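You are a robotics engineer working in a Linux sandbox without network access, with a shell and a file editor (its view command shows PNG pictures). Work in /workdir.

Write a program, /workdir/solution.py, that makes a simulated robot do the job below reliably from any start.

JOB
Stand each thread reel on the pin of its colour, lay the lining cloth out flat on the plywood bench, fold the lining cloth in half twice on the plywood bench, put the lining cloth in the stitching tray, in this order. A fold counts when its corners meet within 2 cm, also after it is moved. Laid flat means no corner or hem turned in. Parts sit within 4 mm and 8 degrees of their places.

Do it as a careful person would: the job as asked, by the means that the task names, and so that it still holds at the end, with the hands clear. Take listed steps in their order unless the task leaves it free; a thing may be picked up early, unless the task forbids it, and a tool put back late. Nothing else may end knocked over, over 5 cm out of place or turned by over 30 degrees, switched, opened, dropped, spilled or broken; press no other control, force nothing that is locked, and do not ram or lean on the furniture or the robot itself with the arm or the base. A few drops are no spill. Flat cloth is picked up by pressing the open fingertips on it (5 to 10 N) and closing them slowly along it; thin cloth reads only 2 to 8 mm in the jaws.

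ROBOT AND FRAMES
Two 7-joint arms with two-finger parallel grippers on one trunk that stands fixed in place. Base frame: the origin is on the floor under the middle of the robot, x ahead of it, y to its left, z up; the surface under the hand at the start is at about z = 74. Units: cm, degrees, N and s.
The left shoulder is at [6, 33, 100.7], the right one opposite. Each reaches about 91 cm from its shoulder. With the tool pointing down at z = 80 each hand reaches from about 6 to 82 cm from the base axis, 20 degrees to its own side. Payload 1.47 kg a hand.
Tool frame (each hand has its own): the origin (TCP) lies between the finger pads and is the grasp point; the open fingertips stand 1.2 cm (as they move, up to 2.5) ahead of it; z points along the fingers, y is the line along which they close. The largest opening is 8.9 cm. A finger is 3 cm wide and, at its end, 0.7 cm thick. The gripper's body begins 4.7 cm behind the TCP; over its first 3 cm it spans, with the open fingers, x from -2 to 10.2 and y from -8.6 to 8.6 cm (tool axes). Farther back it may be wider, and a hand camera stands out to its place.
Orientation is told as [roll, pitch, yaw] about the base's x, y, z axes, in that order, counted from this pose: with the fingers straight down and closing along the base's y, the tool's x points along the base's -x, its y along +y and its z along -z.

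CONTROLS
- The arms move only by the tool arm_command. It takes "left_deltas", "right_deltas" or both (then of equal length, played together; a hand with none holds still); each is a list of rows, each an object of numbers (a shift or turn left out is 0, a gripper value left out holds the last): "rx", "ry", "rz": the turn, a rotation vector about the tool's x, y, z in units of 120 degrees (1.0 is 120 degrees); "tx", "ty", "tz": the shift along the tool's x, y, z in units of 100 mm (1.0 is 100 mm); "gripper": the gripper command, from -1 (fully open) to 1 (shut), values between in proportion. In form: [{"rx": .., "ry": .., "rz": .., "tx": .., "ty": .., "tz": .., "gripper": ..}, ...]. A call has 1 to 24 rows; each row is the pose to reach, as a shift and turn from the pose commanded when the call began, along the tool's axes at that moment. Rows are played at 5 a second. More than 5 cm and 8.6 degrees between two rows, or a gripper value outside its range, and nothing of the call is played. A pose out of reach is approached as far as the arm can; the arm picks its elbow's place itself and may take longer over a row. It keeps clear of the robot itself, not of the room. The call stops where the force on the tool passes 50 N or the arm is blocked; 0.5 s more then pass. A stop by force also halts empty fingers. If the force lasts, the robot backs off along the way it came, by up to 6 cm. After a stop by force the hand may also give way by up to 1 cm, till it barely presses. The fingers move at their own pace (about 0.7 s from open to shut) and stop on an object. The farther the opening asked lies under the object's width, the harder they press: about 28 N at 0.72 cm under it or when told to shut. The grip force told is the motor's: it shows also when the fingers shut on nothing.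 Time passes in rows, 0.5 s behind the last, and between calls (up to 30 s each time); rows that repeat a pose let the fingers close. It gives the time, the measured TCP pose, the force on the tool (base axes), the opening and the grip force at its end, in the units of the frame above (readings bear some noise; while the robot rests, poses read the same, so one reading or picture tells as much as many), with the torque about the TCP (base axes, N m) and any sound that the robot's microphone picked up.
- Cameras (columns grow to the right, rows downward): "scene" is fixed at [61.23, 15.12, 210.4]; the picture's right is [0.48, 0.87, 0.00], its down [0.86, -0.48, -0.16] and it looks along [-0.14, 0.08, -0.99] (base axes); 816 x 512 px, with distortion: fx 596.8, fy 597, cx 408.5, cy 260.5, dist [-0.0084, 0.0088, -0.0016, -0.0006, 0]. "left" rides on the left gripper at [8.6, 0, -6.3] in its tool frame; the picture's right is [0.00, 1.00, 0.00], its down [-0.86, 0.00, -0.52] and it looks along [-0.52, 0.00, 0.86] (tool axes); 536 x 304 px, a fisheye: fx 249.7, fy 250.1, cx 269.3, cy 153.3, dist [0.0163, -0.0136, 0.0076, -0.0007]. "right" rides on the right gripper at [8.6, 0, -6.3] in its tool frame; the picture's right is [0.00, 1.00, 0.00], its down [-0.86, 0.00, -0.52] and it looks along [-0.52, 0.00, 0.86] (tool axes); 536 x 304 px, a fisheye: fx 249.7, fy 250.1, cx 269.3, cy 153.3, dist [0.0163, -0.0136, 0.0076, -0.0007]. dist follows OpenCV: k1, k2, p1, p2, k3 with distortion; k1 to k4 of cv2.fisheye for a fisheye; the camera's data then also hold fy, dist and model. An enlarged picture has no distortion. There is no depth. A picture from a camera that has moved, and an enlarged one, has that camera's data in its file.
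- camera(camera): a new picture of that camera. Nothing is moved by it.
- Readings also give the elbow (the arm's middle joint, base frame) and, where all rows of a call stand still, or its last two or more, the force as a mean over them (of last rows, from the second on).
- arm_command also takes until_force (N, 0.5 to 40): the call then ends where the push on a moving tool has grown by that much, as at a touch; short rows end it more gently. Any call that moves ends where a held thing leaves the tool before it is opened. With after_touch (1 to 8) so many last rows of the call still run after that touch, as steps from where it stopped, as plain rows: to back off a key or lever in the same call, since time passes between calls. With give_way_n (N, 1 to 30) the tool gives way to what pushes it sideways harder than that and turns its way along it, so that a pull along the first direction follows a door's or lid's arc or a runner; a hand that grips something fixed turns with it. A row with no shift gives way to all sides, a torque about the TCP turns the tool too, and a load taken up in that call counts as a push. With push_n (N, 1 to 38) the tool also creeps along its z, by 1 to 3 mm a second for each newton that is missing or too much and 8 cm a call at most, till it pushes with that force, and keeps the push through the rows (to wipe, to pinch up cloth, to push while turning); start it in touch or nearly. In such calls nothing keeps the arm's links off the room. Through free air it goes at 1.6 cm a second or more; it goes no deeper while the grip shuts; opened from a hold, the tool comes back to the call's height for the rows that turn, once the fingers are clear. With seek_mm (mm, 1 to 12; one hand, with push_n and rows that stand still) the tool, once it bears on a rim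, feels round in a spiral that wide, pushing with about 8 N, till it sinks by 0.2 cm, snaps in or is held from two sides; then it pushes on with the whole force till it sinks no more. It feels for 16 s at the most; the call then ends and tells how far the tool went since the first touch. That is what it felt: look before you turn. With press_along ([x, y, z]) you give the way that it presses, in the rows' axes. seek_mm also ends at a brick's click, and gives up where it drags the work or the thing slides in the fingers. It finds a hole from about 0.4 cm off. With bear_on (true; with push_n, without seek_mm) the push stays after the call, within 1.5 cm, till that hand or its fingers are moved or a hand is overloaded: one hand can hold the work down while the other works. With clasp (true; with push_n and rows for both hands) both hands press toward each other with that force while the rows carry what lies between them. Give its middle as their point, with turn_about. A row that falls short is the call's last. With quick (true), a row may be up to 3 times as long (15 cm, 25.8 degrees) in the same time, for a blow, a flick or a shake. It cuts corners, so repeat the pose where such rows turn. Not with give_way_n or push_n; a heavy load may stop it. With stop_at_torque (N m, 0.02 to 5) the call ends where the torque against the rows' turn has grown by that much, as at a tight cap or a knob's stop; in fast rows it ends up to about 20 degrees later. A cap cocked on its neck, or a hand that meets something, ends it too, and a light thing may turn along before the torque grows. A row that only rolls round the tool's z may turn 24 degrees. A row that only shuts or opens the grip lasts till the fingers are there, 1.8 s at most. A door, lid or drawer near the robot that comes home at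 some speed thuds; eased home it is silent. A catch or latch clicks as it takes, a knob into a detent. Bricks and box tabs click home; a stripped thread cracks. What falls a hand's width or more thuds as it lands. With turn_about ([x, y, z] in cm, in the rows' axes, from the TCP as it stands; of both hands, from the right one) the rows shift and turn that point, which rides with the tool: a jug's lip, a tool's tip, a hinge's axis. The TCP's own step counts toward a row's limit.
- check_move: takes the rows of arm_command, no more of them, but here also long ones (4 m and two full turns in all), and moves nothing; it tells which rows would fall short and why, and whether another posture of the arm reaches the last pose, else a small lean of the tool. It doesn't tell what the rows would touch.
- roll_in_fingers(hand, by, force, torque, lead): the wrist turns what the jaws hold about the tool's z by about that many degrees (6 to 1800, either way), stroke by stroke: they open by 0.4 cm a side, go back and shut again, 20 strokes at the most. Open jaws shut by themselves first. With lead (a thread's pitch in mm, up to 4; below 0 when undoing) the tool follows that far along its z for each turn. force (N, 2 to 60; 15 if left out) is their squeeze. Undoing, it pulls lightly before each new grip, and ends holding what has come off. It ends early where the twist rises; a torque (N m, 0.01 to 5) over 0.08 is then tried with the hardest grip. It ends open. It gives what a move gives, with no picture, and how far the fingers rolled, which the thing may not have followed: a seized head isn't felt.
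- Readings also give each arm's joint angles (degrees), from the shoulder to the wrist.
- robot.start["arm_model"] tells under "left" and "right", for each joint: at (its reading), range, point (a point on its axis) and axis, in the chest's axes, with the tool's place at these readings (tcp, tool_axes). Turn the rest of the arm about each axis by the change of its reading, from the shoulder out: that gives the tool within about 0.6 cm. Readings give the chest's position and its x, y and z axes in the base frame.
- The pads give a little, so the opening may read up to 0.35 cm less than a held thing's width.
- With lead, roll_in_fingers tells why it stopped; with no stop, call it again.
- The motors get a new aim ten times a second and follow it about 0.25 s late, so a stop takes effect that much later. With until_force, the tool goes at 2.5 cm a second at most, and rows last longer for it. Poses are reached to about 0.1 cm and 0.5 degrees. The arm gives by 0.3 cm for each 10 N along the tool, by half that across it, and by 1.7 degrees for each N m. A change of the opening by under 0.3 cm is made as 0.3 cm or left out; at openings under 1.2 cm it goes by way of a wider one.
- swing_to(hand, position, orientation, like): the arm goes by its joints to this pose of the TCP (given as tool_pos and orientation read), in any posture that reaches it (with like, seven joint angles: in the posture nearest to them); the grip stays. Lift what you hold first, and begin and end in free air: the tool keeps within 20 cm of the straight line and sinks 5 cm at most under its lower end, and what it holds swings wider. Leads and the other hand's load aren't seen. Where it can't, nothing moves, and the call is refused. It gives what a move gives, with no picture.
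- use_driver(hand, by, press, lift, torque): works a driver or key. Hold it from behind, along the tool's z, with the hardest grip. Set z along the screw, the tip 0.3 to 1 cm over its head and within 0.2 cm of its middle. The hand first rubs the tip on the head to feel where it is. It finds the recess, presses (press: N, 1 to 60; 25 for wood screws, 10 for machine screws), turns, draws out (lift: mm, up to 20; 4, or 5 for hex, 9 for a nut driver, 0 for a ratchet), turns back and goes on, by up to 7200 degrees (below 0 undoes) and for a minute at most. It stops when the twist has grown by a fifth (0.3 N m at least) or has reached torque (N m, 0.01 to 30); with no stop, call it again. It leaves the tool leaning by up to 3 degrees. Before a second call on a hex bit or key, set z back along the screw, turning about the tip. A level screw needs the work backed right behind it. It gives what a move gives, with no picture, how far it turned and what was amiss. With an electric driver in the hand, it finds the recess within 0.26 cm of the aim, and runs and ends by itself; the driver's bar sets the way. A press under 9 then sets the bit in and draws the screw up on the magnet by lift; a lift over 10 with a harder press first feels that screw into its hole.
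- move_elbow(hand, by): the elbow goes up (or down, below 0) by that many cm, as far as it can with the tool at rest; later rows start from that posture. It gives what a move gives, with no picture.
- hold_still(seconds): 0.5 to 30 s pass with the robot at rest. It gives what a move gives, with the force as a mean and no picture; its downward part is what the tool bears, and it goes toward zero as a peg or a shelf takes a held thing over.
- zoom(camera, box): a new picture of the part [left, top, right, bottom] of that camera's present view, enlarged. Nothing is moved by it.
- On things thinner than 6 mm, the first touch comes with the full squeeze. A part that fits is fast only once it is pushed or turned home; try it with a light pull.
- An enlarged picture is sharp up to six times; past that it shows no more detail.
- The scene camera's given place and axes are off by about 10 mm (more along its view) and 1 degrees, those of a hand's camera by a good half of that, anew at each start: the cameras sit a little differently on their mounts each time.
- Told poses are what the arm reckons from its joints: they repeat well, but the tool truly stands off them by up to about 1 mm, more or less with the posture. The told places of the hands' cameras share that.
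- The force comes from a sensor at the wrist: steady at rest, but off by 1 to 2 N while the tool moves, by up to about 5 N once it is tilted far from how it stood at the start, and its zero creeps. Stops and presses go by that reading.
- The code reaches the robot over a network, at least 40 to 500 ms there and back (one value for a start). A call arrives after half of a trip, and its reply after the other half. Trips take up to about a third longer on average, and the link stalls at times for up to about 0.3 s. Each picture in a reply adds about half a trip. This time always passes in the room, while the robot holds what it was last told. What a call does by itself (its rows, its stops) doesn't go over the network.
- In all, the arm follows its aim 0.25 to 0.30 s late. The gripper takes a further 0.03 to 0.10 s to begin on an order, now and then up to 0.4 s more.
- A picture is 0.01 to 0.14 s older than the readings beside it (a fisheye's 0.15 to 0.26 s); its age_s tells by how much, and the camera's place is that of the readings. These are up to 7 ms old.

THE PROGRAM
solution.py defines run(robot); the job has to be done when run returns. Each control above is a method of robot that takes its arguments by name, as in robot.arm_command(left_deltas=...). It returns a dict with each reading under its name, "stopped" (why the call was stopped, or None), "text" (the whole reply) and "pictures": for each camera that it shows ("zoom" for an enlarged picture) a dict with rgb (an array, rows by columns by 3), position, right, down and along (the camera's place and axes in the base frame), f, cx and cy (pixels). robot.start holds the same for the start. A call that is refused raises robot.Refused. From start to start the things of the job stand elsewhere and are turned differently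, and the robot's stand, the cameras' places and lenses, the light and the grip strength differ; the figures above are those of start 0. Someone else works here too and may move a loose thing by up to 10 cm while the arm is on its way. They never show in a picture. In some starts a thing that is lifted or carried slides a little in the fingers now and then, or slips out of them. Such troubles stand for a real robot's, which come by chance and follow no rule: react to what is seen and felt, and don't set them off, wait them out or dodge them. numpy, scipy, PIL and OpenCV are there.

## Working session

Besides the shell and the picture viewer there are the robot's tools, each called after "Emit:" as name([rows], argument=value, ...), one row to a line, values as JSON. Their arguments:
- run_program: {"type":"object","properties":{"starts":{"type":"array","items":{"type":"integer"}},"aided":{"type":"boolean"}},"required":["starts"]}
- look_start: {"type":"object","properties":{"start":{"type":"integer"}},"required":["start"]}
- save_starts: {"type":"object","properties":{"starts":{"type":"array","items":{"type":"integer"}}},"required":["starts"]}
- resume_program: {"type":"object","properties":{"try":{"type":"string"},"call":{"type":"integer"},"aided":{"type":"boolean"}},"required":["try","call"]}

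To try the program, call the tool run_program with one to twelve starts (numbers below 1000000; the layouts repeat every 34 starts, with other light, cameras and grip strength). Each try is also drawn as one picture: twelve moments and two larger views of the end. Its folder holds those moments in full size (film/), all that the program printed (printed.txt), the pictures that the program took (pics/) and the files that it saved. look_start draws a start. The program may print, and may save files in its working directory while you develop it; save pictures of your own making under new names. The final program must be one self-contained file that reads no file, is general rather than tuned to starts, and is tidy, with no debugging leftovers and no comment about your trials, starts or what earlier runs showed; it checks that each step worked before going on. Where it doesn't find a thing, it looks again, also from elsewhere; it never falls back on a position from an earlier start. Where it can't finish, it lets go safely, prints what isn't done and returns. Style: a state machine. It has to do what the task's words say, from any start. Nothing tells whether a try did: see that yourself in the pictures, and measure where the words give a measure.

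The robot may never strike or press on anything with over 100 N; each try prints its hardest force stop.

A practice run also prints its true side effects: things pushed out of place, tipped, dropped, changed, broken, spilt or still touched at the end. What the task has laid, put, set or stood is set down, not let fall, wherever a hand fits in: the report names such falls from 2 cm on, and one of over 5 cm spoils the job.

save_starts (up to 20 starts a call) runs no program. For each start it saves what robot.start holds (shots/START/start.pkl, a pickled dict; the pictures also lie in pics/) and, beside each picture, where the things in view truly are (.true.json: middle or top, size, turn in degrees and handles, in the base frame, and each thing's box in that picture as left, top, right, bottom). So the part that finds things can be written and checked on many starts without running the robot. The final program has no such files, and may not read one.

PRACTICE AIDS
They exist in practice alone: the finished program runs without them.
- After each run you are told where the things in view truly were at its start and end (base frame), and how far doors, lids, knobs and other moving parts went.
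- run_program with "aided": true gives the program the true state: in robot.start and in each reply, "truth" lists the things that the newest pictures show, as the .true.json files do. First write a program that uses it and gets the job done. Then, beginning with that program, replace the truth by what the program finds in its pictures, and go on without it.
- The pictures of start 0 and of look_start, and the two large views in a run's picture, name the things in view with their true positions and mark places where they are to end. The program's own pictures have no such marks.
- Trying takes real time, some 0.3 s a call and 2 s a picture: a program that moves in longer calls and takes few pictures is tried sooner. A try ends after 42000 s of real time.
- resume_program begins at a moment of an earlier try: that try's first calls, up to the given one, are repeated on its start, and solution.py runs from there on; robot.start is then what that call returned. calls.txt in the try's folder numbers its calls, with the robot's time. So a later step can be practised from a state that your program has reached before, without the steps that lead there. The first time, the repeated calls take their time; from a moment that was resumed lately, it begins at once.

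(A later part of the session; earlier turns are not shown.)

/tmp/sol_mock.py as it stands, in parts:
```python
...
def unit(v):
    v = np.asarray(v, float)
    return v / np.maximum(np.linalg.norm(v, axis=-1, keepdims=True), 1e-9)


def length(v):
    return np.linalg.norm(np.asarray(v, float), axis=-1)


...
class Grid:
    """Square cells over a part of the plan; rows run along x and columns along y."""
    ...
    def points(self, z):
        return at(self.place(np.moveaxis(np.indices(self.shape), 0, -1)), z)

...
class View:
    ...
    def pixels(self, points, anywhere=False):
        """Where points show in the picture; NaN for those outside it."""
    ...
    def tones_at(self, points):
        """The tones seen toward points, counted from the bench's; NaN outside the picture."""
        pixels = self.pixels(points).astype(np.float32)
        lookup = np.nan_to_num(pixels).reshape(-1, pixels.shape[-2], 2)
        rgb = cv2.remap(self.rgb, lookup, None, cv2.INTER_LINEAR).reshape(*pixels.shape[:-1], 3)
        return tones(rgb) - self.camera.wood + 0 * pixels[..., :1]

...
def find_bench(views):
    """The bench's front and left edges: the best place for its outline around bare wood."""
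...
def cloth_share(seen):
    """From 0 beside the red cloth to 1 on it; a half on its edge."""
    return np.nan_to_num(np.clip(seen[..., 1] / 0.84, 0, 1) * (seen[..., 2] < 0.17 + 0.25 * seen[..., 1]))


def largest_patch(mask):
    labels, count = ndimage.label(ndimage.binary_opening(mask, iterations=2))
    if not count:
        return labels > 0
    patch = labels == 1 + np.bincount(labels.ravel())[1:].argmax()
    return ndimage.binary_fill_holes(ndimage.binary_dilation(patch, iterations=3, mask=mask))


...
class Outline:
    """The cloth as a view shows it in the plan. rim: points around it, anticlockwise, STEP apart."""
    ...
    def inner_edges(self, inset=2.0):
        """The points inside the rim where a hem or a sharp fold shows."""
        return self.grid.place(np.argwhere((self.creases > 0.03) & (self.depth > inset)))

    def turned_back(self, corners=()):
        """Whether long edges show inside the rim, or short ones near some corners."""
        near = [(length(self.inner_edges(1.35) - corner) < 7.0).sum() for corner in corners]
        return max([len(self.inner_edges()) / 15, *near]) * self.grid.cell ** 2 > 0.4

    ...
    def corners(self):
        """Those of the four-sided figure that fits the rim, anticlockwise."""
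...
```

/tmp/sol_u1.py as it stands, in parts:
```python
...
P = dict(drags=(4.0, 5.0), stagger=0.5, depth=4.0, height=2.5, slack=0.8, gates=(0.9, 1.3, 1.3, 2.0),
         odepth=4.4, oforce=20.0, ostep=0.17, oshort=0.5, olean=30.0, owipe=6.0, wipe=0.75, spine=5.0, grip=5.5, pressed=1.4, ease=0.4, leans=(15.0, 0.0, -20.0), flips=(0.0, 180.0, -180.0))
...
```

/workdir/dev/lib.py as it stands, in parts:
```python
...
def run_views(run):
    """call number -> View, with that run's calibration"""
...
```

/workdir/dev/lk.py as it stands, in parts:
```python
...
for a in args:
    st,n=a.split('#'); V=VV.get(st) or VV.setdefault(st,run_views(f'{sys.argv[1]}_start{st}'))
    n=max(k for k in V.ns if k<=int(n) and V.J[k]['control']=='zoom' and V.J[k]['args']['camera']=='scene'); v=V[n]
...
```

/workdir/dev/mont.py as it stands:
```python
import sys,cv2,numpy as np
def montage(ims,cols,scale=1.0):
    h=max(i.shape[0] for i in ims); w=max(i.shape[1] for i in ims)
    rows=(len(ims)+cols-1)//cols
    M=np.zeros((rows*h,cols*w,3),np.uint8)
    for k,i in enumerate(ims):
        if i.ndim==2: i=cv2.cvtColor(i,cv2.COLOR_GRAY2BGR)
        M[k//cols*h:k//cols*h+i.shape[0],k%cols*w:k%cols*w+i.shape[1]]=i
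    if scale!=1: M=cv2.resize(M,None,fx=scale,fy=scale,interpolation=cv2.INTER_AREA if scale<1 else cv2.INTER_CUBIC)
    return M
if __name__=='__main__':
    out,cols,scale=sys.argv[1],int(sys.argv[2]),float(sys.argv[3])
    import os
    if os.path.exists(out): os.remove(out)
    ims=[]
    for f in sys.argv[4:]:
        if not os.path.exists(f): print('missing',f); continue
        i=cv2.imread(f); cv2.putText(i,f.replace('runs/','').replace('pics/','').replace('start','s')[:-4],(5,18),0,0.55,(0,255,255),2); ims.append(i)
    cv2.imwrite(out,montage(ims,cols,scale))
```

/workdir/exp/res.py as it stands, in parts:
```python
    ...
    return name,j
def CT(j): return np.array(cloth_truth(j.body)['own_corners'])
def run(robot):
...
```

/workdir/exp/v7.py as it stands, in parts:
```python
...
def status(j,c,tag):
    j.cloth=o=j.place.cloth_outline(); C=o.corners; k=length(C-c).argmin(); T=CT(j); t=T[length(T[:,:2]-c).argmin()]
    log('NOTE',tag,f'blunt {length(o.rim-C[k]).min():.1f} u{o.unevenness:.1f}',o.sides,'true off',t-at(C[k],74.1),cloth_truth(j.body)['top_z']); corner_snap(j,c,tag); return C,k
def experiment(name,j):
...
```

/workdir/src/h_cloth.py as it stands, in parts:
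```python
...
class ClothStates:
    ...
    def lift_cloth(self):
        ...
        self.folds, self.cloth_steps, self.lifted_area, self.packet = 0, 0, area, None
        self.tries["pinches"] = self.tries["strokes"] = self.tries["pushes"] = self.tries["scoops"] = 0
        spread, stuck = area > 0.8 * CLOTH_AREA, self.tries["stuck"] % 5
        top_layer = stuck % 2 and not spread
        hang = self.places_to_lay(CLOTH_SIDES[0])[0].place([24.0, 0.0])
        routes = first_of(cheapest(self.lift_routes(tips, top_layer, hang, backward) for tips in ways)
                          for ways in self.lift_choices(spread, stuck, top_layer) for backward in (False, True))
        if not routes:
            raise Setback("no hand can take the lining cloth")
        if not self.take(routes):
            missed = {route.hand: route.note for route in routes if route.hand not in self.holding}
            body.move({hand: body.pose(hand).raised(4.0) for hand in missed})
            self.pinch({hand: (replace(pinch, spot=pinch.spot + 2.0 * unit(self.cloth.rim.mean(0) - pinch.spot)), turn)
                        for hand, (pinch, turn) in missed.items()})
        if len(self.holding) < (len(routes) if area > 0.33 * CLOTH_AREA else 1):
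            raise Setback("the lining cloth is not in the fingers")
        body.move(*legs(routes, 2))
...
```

View /workdir/tmp/a.png

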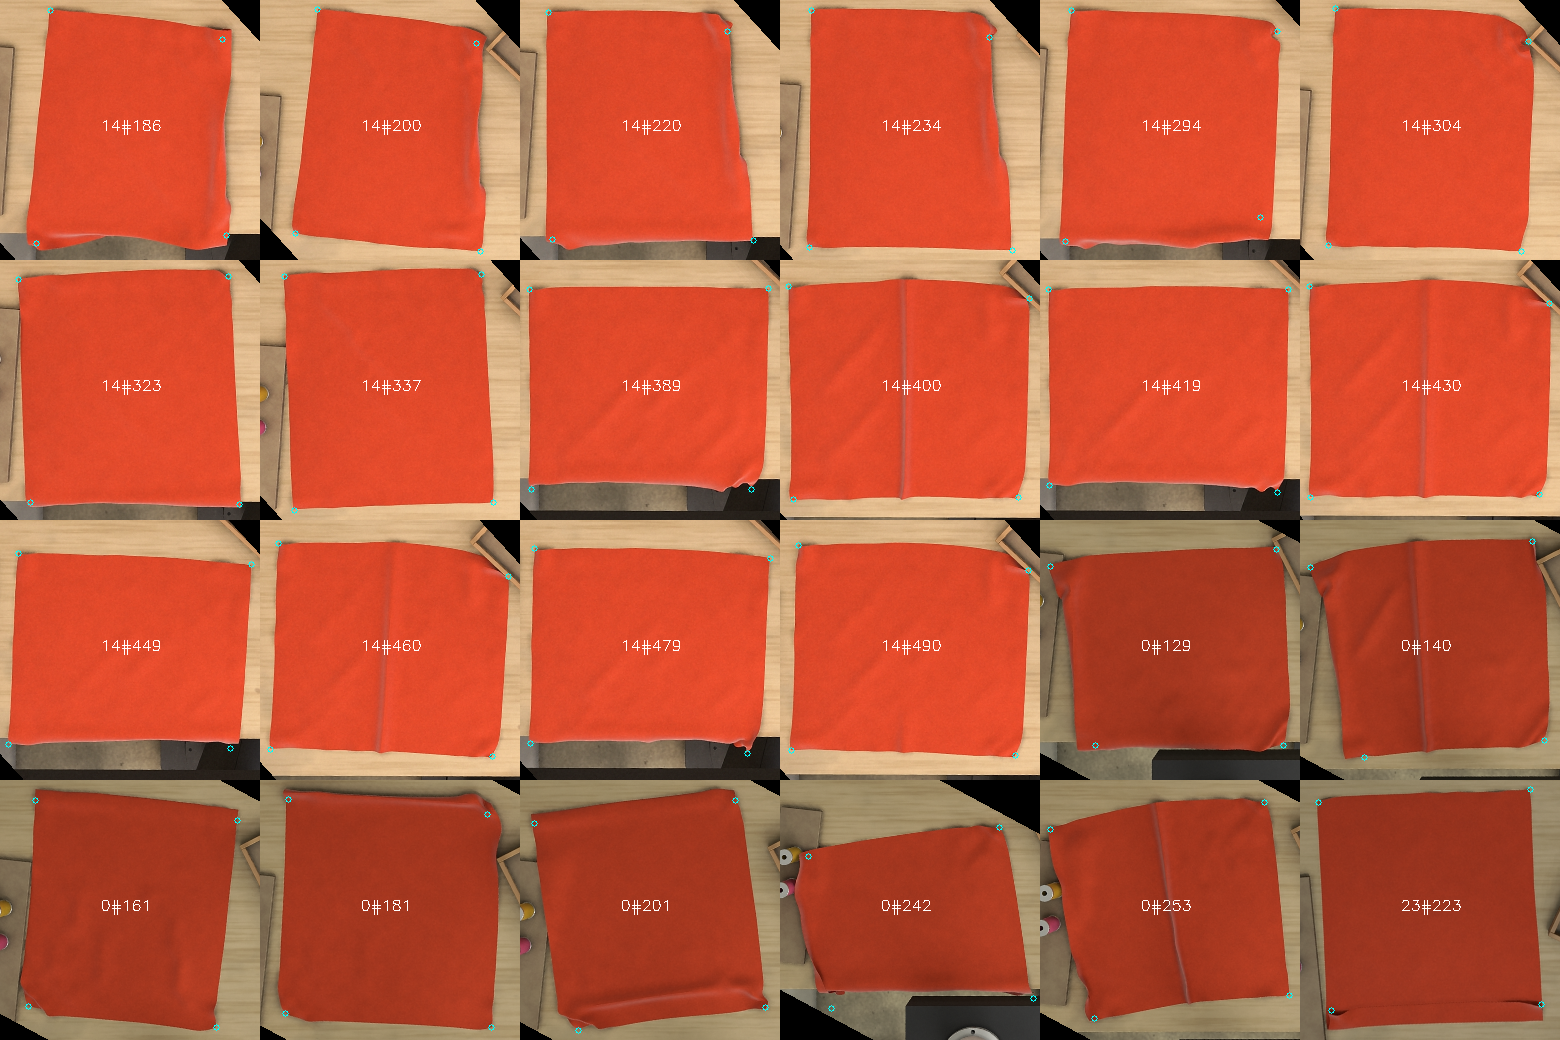

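```bash
cd /workdir/dev; cat > wc.py <<'E'
"""worst corner of looks"""
from lib import *
from PIL import Image
args=[a for a in sys.argv[2:] if '=' not in a]; S=250; ims=[]; VV={}
for a in args:
    st,n=a.split('#'); V=VV.get(st) or VV.setdefault(st,run_views(f'{sys.argv[1]}_start{st}'))
    for c,(e,w) in V.cal['cams'].items(): V.cams[c].wood=np.array(w,np.float32)
    n=int(n); v=V[n]
    g=Grid((15,-70),(105,70),.5); P=g.points(74.2); P=P[largest_patch(cloth_share(v.tones_at(P))>.5)][:,:2]
    o=Outline(v,P.min(0)-4,P.max(0)+4); d=length(o.rim[:,None]-o.corners).min(0); c=o.corners[d.argmax()]
    e=np.array([abs(cv2.pointPolygonTest(o.corners.astype(np.float32),tuple(p),True)) for p in o.rim])
    if e.max()>d.max(): c=o.rim[e.argmax()]
    T=np.array([t for t in V.J[n]['truth'] if t['name']=='lining cloth'][0]['own_corners']); t=T[length(T[:,:2]-c).argmin()]
    print(a,o.sides,'corner',d,'rim',e.max().round(2),'true off',length(t[:2]-c).round(1),'z',t[2],'tb',o.turned_back(),[int((length(o.inner_edges(1.35)-k)<7).sum()*o.grid.cell**2*100) for k in o.corners],o.corners.round().tolist())
    c=c+2*unit(o.corners.mean(0)-c); g=Grid(c-7,c+7,14/S); px=np.nan_to_num(v.pixels(g.points(74.2)),nan=-5).astype(np.float32)
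    im=cv2.remap(v.rgb,px,None,cv2.INTER_CUBIC)[:S,:S].copy()
    for p in T: cv2.circle(im,tuple(((np.array(p[:2])-g.low)/g.cell).astype(int)[::-1].tolist()),3,(0,255,255),1)
    im=np.ascontiguousarray(im[::-1,::-1]); cv2.putText(im,a,(5,15),0,.5,(0,0,0),1); ims.append(im)
while len(ims)%6: ims.append(ims[0]*0)
Image.fromarray(np.vstack([np.hstack(ims[i:i+6]) for i in range(0,len(ims),6)])).save('/workdir/tmp/a.png')
E
python wc.py 110 14#369 18#96 18#156 23#133 23#193 23#379 27#121 33#161 33#226 7#392 10#305 0#312 10#230 23#295 23#462 29#410 0#354 10#139
```

```text
14#369 [37.2  43.16 36.77 43.24] corner [0.23 0.47 1.2  0.47] rim 0.81 true off 1.1 z 75.4 tb False [0, 0, 0, 0] [[28.0, 38.0], [29.0, 1.0], [72.0, 3.0], [71.0, 40.0]]
18#96 [36.54 41.5  36.72 43.59] corner [0.28 0.32 0.05 0.56] rim 1.46 true off 0.5 z 74.1 tb False [0, 0, 0, 0] [[28.0, 25.0], [32.0, -11.0], [74.0, -8.0], [71.0, 29.0]]
18#156 [37.31 41.68 37.36 43.1 ] corner [0.35 0.35 0.07 0.62] rim 1.46 true off 13.2 z 74.1 tb False [0, 0, 0, 0] [[28.0, -13.0], [65.0, -13.0], [65.0, 29.0], [28.0, 30.0]]
23#133 [35.41 41.56 37.11 42.06] corner [0.18 0.48 0.22 0.47] rim 1.58 true off 1.2 z 74.1 tb False [0, 157, 0, 0] [[27.0, 21.0], [28.0, -14.0], [69.0, -14.0], [69.0, 23.0]]
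23#193 [42.57 36.99 42.15 37.37] corner [0.56 0.27 0.43 0.23] rim 1.56 true off 16.2 z 74.1 tb False [0, 0, 0, 0] [[23.0, 25.0], [26.0, -18.0], [63.0, -16.0], [60.0, 26.0]]
23#379 [41.97 37.09 43.47 37.13] corner [0.17 0.27 0.64 0.3 ] rim 1.3 true off 0.7 z 74.3 tb False [0, 0, 0, 0] [[31.0, 26.0], [37.0, -16.0], [74.0, -12.0], [68.0, 31.0]]
27#121 [36.41 42.99 36.94 42.7 ] corner [1.21 0.33 0.04 0.64] rim 0.98 true off 1.3 z 74.1 tb False [17, 1, 0, 0] [[27.0, 30.0], [27.0, -7.0], [70.0, -6.0], [70.0, 31.0]]
33#161 [43.32 37.36 41.2  36.84] corner [0.64 0.07 0.3  0.1 ] rim 0.58 true off 0.9 z 74.7 tb False [0, 0, 0, 0] [[28.0, 40.0], [35.0, -3.0], [72.0, 3.0], [64.0, 43.0]]
33#226 [36.92 42.91 36.3  43.53] corner [0.14 1.35 0.17 0.68] rim 0.97 true off 2.3 z 74.1 tb False [0, 0, 0, 0] [[28.0, 37.0], [28.0, 0.0], [71.0, 1.0], [72.0, 37.0]]
7#392 [41.73 37.38 42.55 37.12] corner [0.21 0.17 0.63 0.57] rim 0.52 true off 0.5 z 75.0 tb False [0, 0, 0, 0] [[23.0, 27.0], [24.0, -15.0], [62.0, -14.0], [60.0, 28.0]]
10#305 [36.72 42.04 36.7  43.83] corner [0.42 0.28 0.62 0.57] rim 1.17 true off 19.6 z 74.9 tb False [0, 0, 0, 0] [[30.0, 33.0], [30.0, -4.0], [72.0, -3.0], [74.0, 34.0]]
0#312 [43.44 37.24 43.15 36.51] corner [0.89 0.72 0.61 0.09] rim 0.6 true off 0.7 z 74.2 tb False [0, 0, 0, 0] [[26.0, 27.0], [69.0, 24.0], [71.0, 62.0], [27.0, 64.0]]
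10#230 [38.51 21.91 37.58 21.34] corner [1.08 0.54 0.13 1.5 ] rim 1.13 true off 20.3 z 74.1 tb False [0, 0, 0, 173] [[20.0, 24.0], [20.0, -14.0], [42.0, -14.0], [41.0, 23.0]]
23#295 [38.06 21.76 36.93 21.23] corner [0.2  0.54 0.26 1.15] rim 0.85 true off 20.5 z 74.1 tb False [0, 0, 0, 129] [[18.0, 20.0], [24.0, -18.0], [45.0, -14.0], [39.0, 23.0]]
23#462 [37.85 21.32 37.   21.39] corner [0.45 0.34 1.37 1.45] rim 1.59 true off 19.3 z 74.5 tb False [0, 0, 57, 179] [[18.0, 20.0], [24.0, -17.0], [45.0, -14.0], [39.0, 23.0]]
29#410 [38.3  21.5  36.7  20.97] corner [0.8  0.35 0.37 1.15] rim 0.9 true off 20.3 z 74.1 tb False [0, 0, 0, 104] [[20.0, 23.0], [20.0, -15.0], [42.0, -15.0], [41.0, 22.0]]
0#354 [37.36 20.88 37.48 21.77] corner [0.15 0.4  0.45 0.19] rim 0.4 true off 0.5 z 74.4 tb False [0, 39, 0, 0] [[29.0, 61.0], [29.0, 24.0], [50.0, 24.0], [51.0, 62.0]]
10#139 [20.9  36.67 21.55 38.66] corner [0.77 0.46 0.75 0.6 ] rim 1.75 true off 10.0 z 74.3 tb False [0, 0, 0, 0] [[20.0, -15.0], [41.0, -14.0], [42.0, 23.0], [20.0, 23.0]]
```

View /workdir/tmp/a.png

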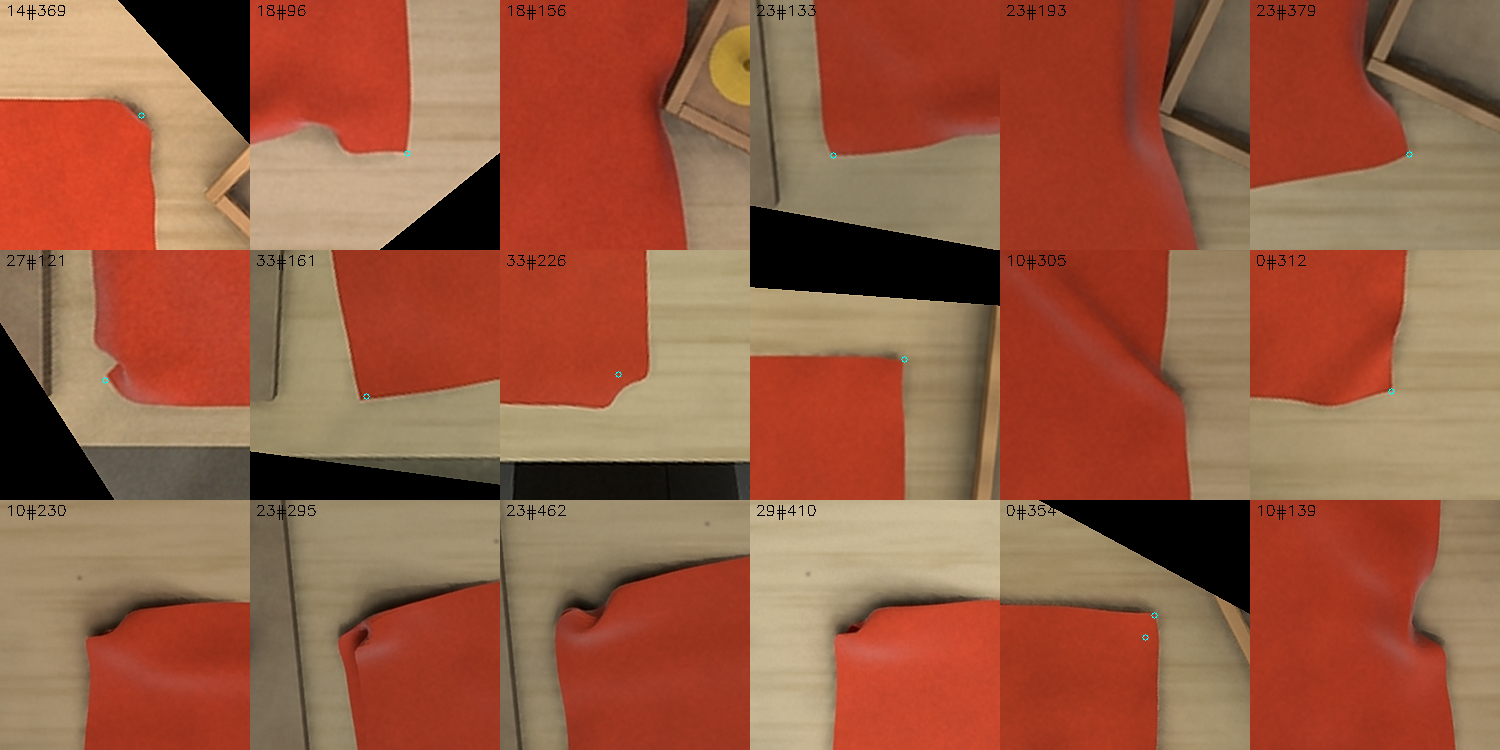

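```bash
cd /workdir; grep -n "def find_front" -A22 src/e_find.py; grep -n "def find_bench" -A24 src/e_find.py; grep PLACE runs/110_start0/log.txt | cut -c1-200; grep -E "STATE push|LOOK|arm_c" runs/110_start10/log.txt | awk '/LOOK #412/,/LOOK #459/' | cut -c1-230; sed -n 108,150p src/c_body.py
```

```text
62:def find_front(view, corner):
63-    """The bench's front edge, more exactly: where the tone of the wood ends."""
64-    grid = Grid(corner + [-2.0, 25.0], corner + [2.0, 95.0], 0.1)
65-    seen = view.tones_at(grid.points(BENCH_Z))
66-    changed = (length(seen - seen[-1]) > 0.25)[:, likeness(seen[-1], "wood") > 0.5]
67-    beyond = np.flatnonzero(2 * changed.sum(1) > changed.shape[1])
68-    return np.array([grid.place(beyond.max() + 0.5)[0], corner[1]]) if len(beyond) else corner
69-
70-
71-def find_board(views, low, high, tray):
72-    """The reel board: a strip a little darker than the wood around it. None if it isn't seen."""
73-    grid = Grid(low, high, 0.5)
74-    off_tray = (np.abs(tray.local(grid.points(0.0))) - TRAY_HALF).max(-1) > 5.0
75-    slopes = 0.0
76-    for view in views:
77-        seen = view.tones_at(grid.points(BENCH_Z + BOARD_THICKNESS))
78-        brown = ndimage.binary_erosion(off_tray & (length(seen[..., 1:]) < 0.14))
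79-        lightness = cv2.GaussianBlur(np.nan_to_num(seen[..., 0]), (0, 0), 1.0)
80-        slopes = slopes + np.clip(np.gradient(lightness), -0.04, 0.04) * brown / len(views)
81-    cells = Grid((-18.0, -18.0), (18.1, 18.1), grid.cell).points(0.0)
82-    best, found = 0.008, None
83-    for yaw in np.arange(0.0, 180.0, 3.0):
84-        frame = Frame(np.zeros(2), yaw)
41:def find_bench(views):
42-    """The bench's front and left edges: the best place for its outline around bare wood."""
43-    grid = Grid((0.0, -90.0), (125.0, 110.0), 0.5)
44-    depth, width = round(BENCH_DEPTH / grid.cell), round(BENCH_WIDTH / grid.cell)
45-    score = 0.0
46-    for view in views:
47-        seen = cv2.GaussianBlur(view.tones_at(grid.points(BENCH_Z)), (3, 3), 0)
48-        for axis, sign in itertools.product((0, 1), (-1, 1)):
49-            inner, outer = np.roll(seen, 2 * sign, axis), np.roll(seen, -2 * sign, axis)
50-            step = np.nan_to_num(np.clip(length((inner - outer) * [1, 3, 3]) - 0.08, 0, 0.3))
51-            edge = step * likeness(inner, "wood") * (1.3 - likeness(np.roll(seen, -7 * sign, axis), "wood"))
52-            total = np.cumsum(edge, 1 - axis)
53-            if axis == 0:
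54-                side = (total[:, width:] - total[:, :-width])[depth * (sign > 0):][:grid.shape[0] - depth]
55-            else:
56-                side = (total[depth:] - total[:-depth])[:, width * (sign > 0):][:, :grid.shape[1] - width]
57-            score = score + side
58-    score = ndimage.gaussian_filter(score, 1.5)
59-    return grid.place(np.unravel_index(score.argmax(), score.shape))
60-
61-
62-def find_front(view, corner):
63-    """The bench's front edge, more exactly: where the tone of the wood ends."""
64-    grid = Grid(corner + [-2.0, 25.0], corner + [2.0, 95.0], 0.1)
65-    seen = view.tones_at(grid.points(BENCH_Z))
PLACE [ 18.35 -27.5 ] Frame(centre=array([53.47,  0.81]), yaw=np.float64(206.8585986301336)) Frame(centre=array([40.5, 68.5]), yaw=np.float64(174.0)) {'pink': array([39.75, 67.89, 80.5 ]), 'blue': arr
PLACE [ 18.35 -27.5 ] Frame(centre=array([53.47,  0.81]), yaw=np.float64(206.8585986301336)) Frame(centre=array([40.5, 68.5]), yaw=np.float64(174.0)) {'blue': array([54.48, 77.16, 79.6 ]), 'black': ar
  LOOK #412 area 411 sides [19.07 21.51 18.49 21.69] uneven 0.4 folds 2 stuck 0 (0.26, [[20.7, 28.6, 74.2], [20.8, 28.2, 74.1], [21.5, 29.3, 75.5], [20.9, 29.6, 74.8]])
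STATE push_to_edge
  #415 [1050.9s real 2054 cpu 32] arm_c  R [31.95 31.75 82.86] h-91 l[ 0. 16.] w7.97 F[ 1.  -0.4  0.3] T[-0.17 -0.06 -0.01]
  #416 [1053.8s real 2056 cpu 32] arm_c {'until_force': 15.0} R [32.01 31.59 77.69] h-91 l[ 0. 16.] w7.97 F[ 1.1 -0.2  0.7] T[-0.17 -0.03 -0.01]
  #417 [1055.2s real 2057 cpu 32] arm_c  R [32.11 31.72 75.86] h-91 l[ 1. 16.] w8.0 F[ 0.8 -0.3  1.2] T[-0.15  0.01 -0.02]
  #418 [1056.2s real 2058 cpu 32] arm_c  R [32.13 31.73 75.84] h-91 l[ 0. 16.] w8.0 F[ 0.9 -0.9  3.2] T[-0.28  0.06 -0.02]
  #419 [1060.6s real 2075 cpu 32] arm_c  R [29.21 16.66 75.86] h-91 l[ 0. 16.] w8.03 F[1.2 2.9 5.7] T[-0.22  0.    0.09]
  #420 [1062.4s real 2081 cpu 32] arm_c  R [29.28 16.4  90.76] h-91 l[ 0. 16.] w7.97 F[ 0.5 -0.2  0.6] T[-0.1  -0.02 -0.  ]
  LOOK #424 area 414 sides [19.19 21.13 18.89 21.81] uneven 0.3 folds 2 stuck 0 (0.26, [[18.2, 16.3, 73.9], [18.3, 16.0, 73.8], [18.5, 16.2, 75.3], [18.1, 16.5, 75.0]])
STATE push_to_edge
  #427 [1077.6s real 2094 cpu 33] arm_c  R [26.17 18.6  82.64] h88 l[0. 0.] w7.97 F[ 0.6 -0.2 -0.1] T[ 0.09  0.03 -0.02]
  #428 [1080.6s real 2096 cpu 33] arm_c {'until_force': 15.0} R [26.25 18.44 77.34] h88 l[-0.  0.] w7.97 F[ 0.7 -0.3  0.2] T[ 0.1   0.06 -0.02]
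  #429 [1082.0s real 2097 cpu 33] arm_c  R [26.31 18.56 75.52] h88 l[-0. -0.] w8.0 F[ 0.2 -0.8  2.2] T[ 0.03  0.08 -0.02]
  #430 [1083.0s real 2098 cpu 33] arm_c  R [26.31 18.56 75.51] h88 l[-0. -0.] w8.0 F[0.6 0.5 2.5] T[ 0.04  0.11 -0.03]
  #431 [1085.8s real 2108 cpu 33] arm_c  R [26.65 13.52 75.51] h88 l[-0.  0.] w8.03 F[0.  2.4 4.6] T[ 0.08  0.08 -0.02]
  #432 [1087.5s real 2113 cpu 33] arm_c  R [26.55 13.27 90.78] h88 l[-0. -0.] w7.97 F[ 0.7 -0.5 -0.3] T[ 0.1   0.08 -0.02]
  LOOK #436 area 412 sides [19.04 21.28 18.89 21.61] uneven 0.4 folds 2 stuck 0 (0.26, [[18.4, 13.4, 74.1], [18.5, 12.9, 74.0], [18.7, 13.3, 75.3], [18.3, 13.5, 74.7]])
STATE push_to_edge
  #439 [1102.2s real 2126 cpu 34] arm_c  R [27.06 15.17 82.59] h87 l[-0.  0.] w7.97 F[ 0.7 -0.2 -0.4] T[ 0.11  0.04 -0.02]
  #440 [1106.0s real 2129 cpu 34] arm_c {'until_force': 15.0} R [26.81 15.42 77.29] h87 l[ 0. -0.] w7.97 F[ 0.5 -0.2 -0.2] T[ 0.08  0.05 -0.02]
  #441 [1107.4s real 2130 cpu 34] arm_c  R [27.02 15.21 75.55] h86 l[-0.  0.] w8.0 F[-0.3  0.1  1.5] T[ 0.03 -0.01 -0.02]
  #442 [1108.5s real 2131 cpu 34] arm_c  R [27.07 15.2  75.53] h86 l[-0.  0.] w8.0 F[-0.1 -0.2  2.4] T[-0.03 -0.01 -0.01]
  #443 [1111.3s real 2140 cpu 34] arm_c  R [27.09 10.1  75.5 ] h86 l[0. 0.] w8.03 F[0.2 1.8 3.6] T[ 0.07  0.02 -0.02]
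  #444 [1113.1s real 2146 cpu 34] arm_c  R [27.05  9.94 90.82] h87 l[-0. -0.] w7.97 F[ 0.8 -0.2 -0.2] T[ 0.14  0.04 -0.02]
  LOOK #448 area 392 sides [18.95 19.8  19.48 20.6 ] uneven 0.6 folds 2 stuck 0 (0.24, [[18.6, 11.7, 74.1], [18.9, 11.3, 74.0], [19.1, 12.7, 75.1], [18.4, 12.4, 74.2]])
STATE push_to_edge
  #451 [1125.7s real 2157 cpu 35] arm_c  R [24.71 14.35 82.62] h85 l[ 0. -0.] w7.97 F[0.3 0.  0.2] T[ 0.05  0.02 -0.03]
  #452 [1128.7s real 2159 cpu 35] arm_c {'until_force': 15.0} R [24.6  14.31 77.37] h85 l[ 0. -0.] w7.97 F[ 0.4 -0.2  0.1] T[ 0.06  0.04 -0.02]
  #453 [1130.1s real 2160 cpu 35] arm_c  R [24.61 14.41 75.49] h85 l[-0.  0.] w8.0 F[-0.2 -2.4  3.5] T[-0.01  0.01  0.01]
  #454 [1132.9s real 2170 cpu 35] arm_c  R [25.47  9.04 75.52] h85 l[0. 0.] w8.03 F[0.6 2.3 3.8] T[ 0.11  0.01 -0.02]
  #455 [1134.7s real 2177 cpu 35] arm_c  R [25.49  8.8  90.83] h85 l[-0. -0.] w7.97 F[ 0.7 -0.1  0.1] T[ 0.1   0.02 -0.02]
  LOOK #459 area 345 sides [18.93 16.57 19.7  17.91] uneven 2.0 folds 2 stuck 0 (0.22, [[18.5, 8.0, 74.0], [18.6, 7.9, 74.0], [19.7, 10.7, 74.3], [19.0, 9.9, 74.1]])
    def joints(self, hand):
        return np.array(self.readings[hand + "_joint angles"], float)

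    def pose(self, hand):
        """The measured pose; its heading is unwound as the wrist joint is."""
        turn = Rotation.from_euler("xyz", self.readings[hand + "_orientation"], degrees=True)
        pose = Pose.from_axes(self.readings[hand + "_tool_pos"], turn.as_matrix() * [-1.0, 1.0, -1.0])
        return self.arm[hand].unwound(pose, self.joints(hand)[6])

    # Planning.

    def room(self, hand, postures, opening, blocks, other=None):
        """For each posture, the room to spare among blocks and beside the other arm's postures.
        A fully bent arm strays from its line, and must keep its fingers off the bench."""
        middles, radii = self.arm[hand].balls(postures.reshape(-1, 7), opening)
        spare = gaps(middles, blocks) - radii - self.MARGINS
        solid = len(ARM_BALLS) + len(HAND_BALLS)
        above = middles[:, :solid, 2] - BENCH_Z - (radii + self.MARGINS)[:solid]
        hand_and_upper_arm = ((middles[:, len(ARM_BALLS):], radii[len(ARM_BALLS):]), (middles[:, :UPPER_ARM], radii[:UPPER_ARM]))
        unbent = np.maximum((166.0 - postures[..., 3].ravel()) / 4.0, middles[:, solid:, 2].min(1) - BENCH_Z - 2.5)
        room = np.min([spare.min(1), above.min(1), apart(*hand_and_upper_arm) + 1.0, unbent], 0)
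        if other is not None:
            room = np.minimum(room, apart((middles, radii), self.arm[OTHER[hand]].balls(other.reshape(-1, 7), opening)))
        return room.reshape(postures.shape[:-1])

    def routes(self, hand, options, opening, blocks, other=None, counts=None, onward=False):
        """The routes for those options that a hand can follow, from any posture or onward from its
        present one. An option is a cost, a list of key poses and perhaps a note."""
        arm = self.arm[hand]
        if onward or not options:
            swivels, first = np.zeros(len(options)), np.tile(self.joints(hand), (len(options), 1))
        else:
            swivels, poses = np.repeat(SWIVELS, len(options)), [option[1][0] for option in options] * len(SWIVELS)
            first, reached = arm.solve(poses, swivels)
            reached &= [abs(arm.unwound(pose, roll).heading - pose.heading) < 1.0 for pose, roll in zip(poses, first[:, 6])]
            options = list(itertools.compress(options * len(SWIVELS), reached))
            swivels, first = swivels[reached], first[reached]
        if not options:
            return []
        counts = leg_counts(options) if counts is None else counts
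        postures, kept = arm.follow(first, [between(option[1], counts) for option in options])
        if not kept.any():
            return []
```

```bash
cd /workdir/dev; grep -n "def survey" -A26 ../src/g_reels.py; grep -h PLACE ../runs/104_start*/log.txt ../runs/110_start*/log.txt | uniq -w 20 | cut -c1-22 | tr '\n' ' '; cat > ff.py <<'E'
from lib import *
from PIL import Image
ims=[]
for r in ('110_start0','110_start7','110_start2','110_start23'):
    V=run_views(r)
    for c,(e,w) in V.cal['cams'].items(): V.cams[c].wood=np.array(w,np.float32)
    n=[k for k in V.ns if V.J[k]['args']['camera']=='scene'][0]; v=V[n]; c=np.array(V.cal['corner']); E=19.5 if c[0]<22 else 24.5
    print(r,n,find_bench([V[k] for k in('scene','left','right')]+[v]))
    g=Grid((E-6,c[1]),(E+4,c[1]+116),.08); px=np.nan_to_num(v.pixels(g.points(74.)),nan=-5).astype(np.float32)
    ims.append(cv2.remap(v.rgb,px,None,cv2.INTER_CUBIC)[::-1,::-1][:125,:1449])
    g=Grid((E-2,c[1]+25),(E+2,c[1]+95),.2); s=v.tones_at(g.points(74.)); print(np.nanmedian(length(s-s[-1]),1))
Image.fromarray(np.vstack(ims)).save('/workdir/tmp/a.png')
E
python ff.py
```

```text
15:    def survey(self):
16-        """Looks at pins and reels from several sides; that also tells how the cameras are mounted."""
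17-        place = self.place
18-        views = list(place.first_views)
19-        for view in views:
20-            place.tray = find_tray(view, *place.bounds) or place.tray
21-        for spot in ((45, 30), (25, 25), (60, 35), (40, 12), (40, 60)):
22-            if place.tray is None:
23-                view = place.look_at("right", at(place.corner + spot, BENCH_Z), tilt=40, distance=34)
24-                place.tray = find_tray(view, *place.bounds)
25-        if place.tray is None:
26-            raise Setback("the stitching tray is not to be seen")
27-        for turn, tilt, distance in ((60, 12, 24), (0, 40, 32), (0, 12, 21), (-60, 12, 24)):
28-            views.append(place.look_at("right", at(place.pin("white"), DISC_Z), turn, tilt, distance))
29-            place.tray = find_tray(views[-1], *place.bounds) or place.tray
30-        place.park("right")
31-        tops = [top for view in place.first_views for top, _ in place.loose_tops(view)]
32-        middle = np.median(tops + [at(place.corner + [25.0, 95.0], 80.0)], 0)
33-        for turn, tilt, distance in ((-80, 12, 26), (0, 25, 36), (0, 0, 20), (60, 12, 24)):
34-            views.append(place.look_at("left", middle, turn, tilt, distance))
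35-        place.park("left")
36-        views.append(place.look("scene"))
37-        place.calibrate(views)
38-        place.note_heap(views[-1])
39-        self.fallback = self.recover_reel
40-        return self.choose_reel
41-
PLACE [ 19.5 -57.5] Fr PLACE [ 24.5 -52.5] Fr PLACE [ 20.  -67.5] Fr PLACE [ 25.5 -57. ] Fr PLACE [ 19.  -62.5] Fr PLACE [ 25.  -52.5] Fr PLACE [ 19.5 -57.5] Fr PLACE [ 19.5 -52.5] Fr PLACE [ 25.  -42.5] Fr PLACE [ 20.  -57.5] Fr PLACE [ 25.  -62.5] Fr PLACE [ 18.35 -27.5 ]  PLACE [ 19.35 -57.5 ]  PLACE [ 24.45 -52.5 ]  PLACE [ 24.55 -62.5 ]  PLACE [ 24.45 -62.5 ]  PLACE [ 24.55 -52.5 ]  PLACE [ 19.45 -67.  ]  PLACE [ 24.65 -62.5 ]  PLACE [ 19.45 -57.5 ]  PLACE [ 24.45 -52.5 ]  PLACE [ 24.55 -52.  ]  PLACE [ 19.45 -67.5 ]  110_start0 19 [ 20.  -27.5]
[1.36 1.44 1.48 0.75 0.25 0.21 0.21 0.2  0.21 0.2  0.12 0.06 0.04 0.03 0.03 0.03 0.02 0.02 0.01 0.  ]
110_start7 19 [ 19.5 -67.5]
[1.54 1.57 1.6  1.65 1.52 0.98 0.48 0.33 0.32 0.33 0.25 0.08 0.05 0.04 0.03 0.03 0.02 0.02 0.01 0.  ]
110_start2 20 [ 25.  -62.5]
[0.46 0.46 0.46 0.45 0.46 0.48 0.48 0.48 0.49 0.4  0.12 0.06 0.05 0.04 0.04 0.04 0.03 0.03 0.02 0.  ]
110_start23 20 [ 20. -67.]
[1.8  1.81 1.85 1.89 1.91 1.94 1.96 2.05 1.79 0.87 0.24 0.06 0.05 0.04 0.03 0.03 0.03 0.02 0.02 0.  ]
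```

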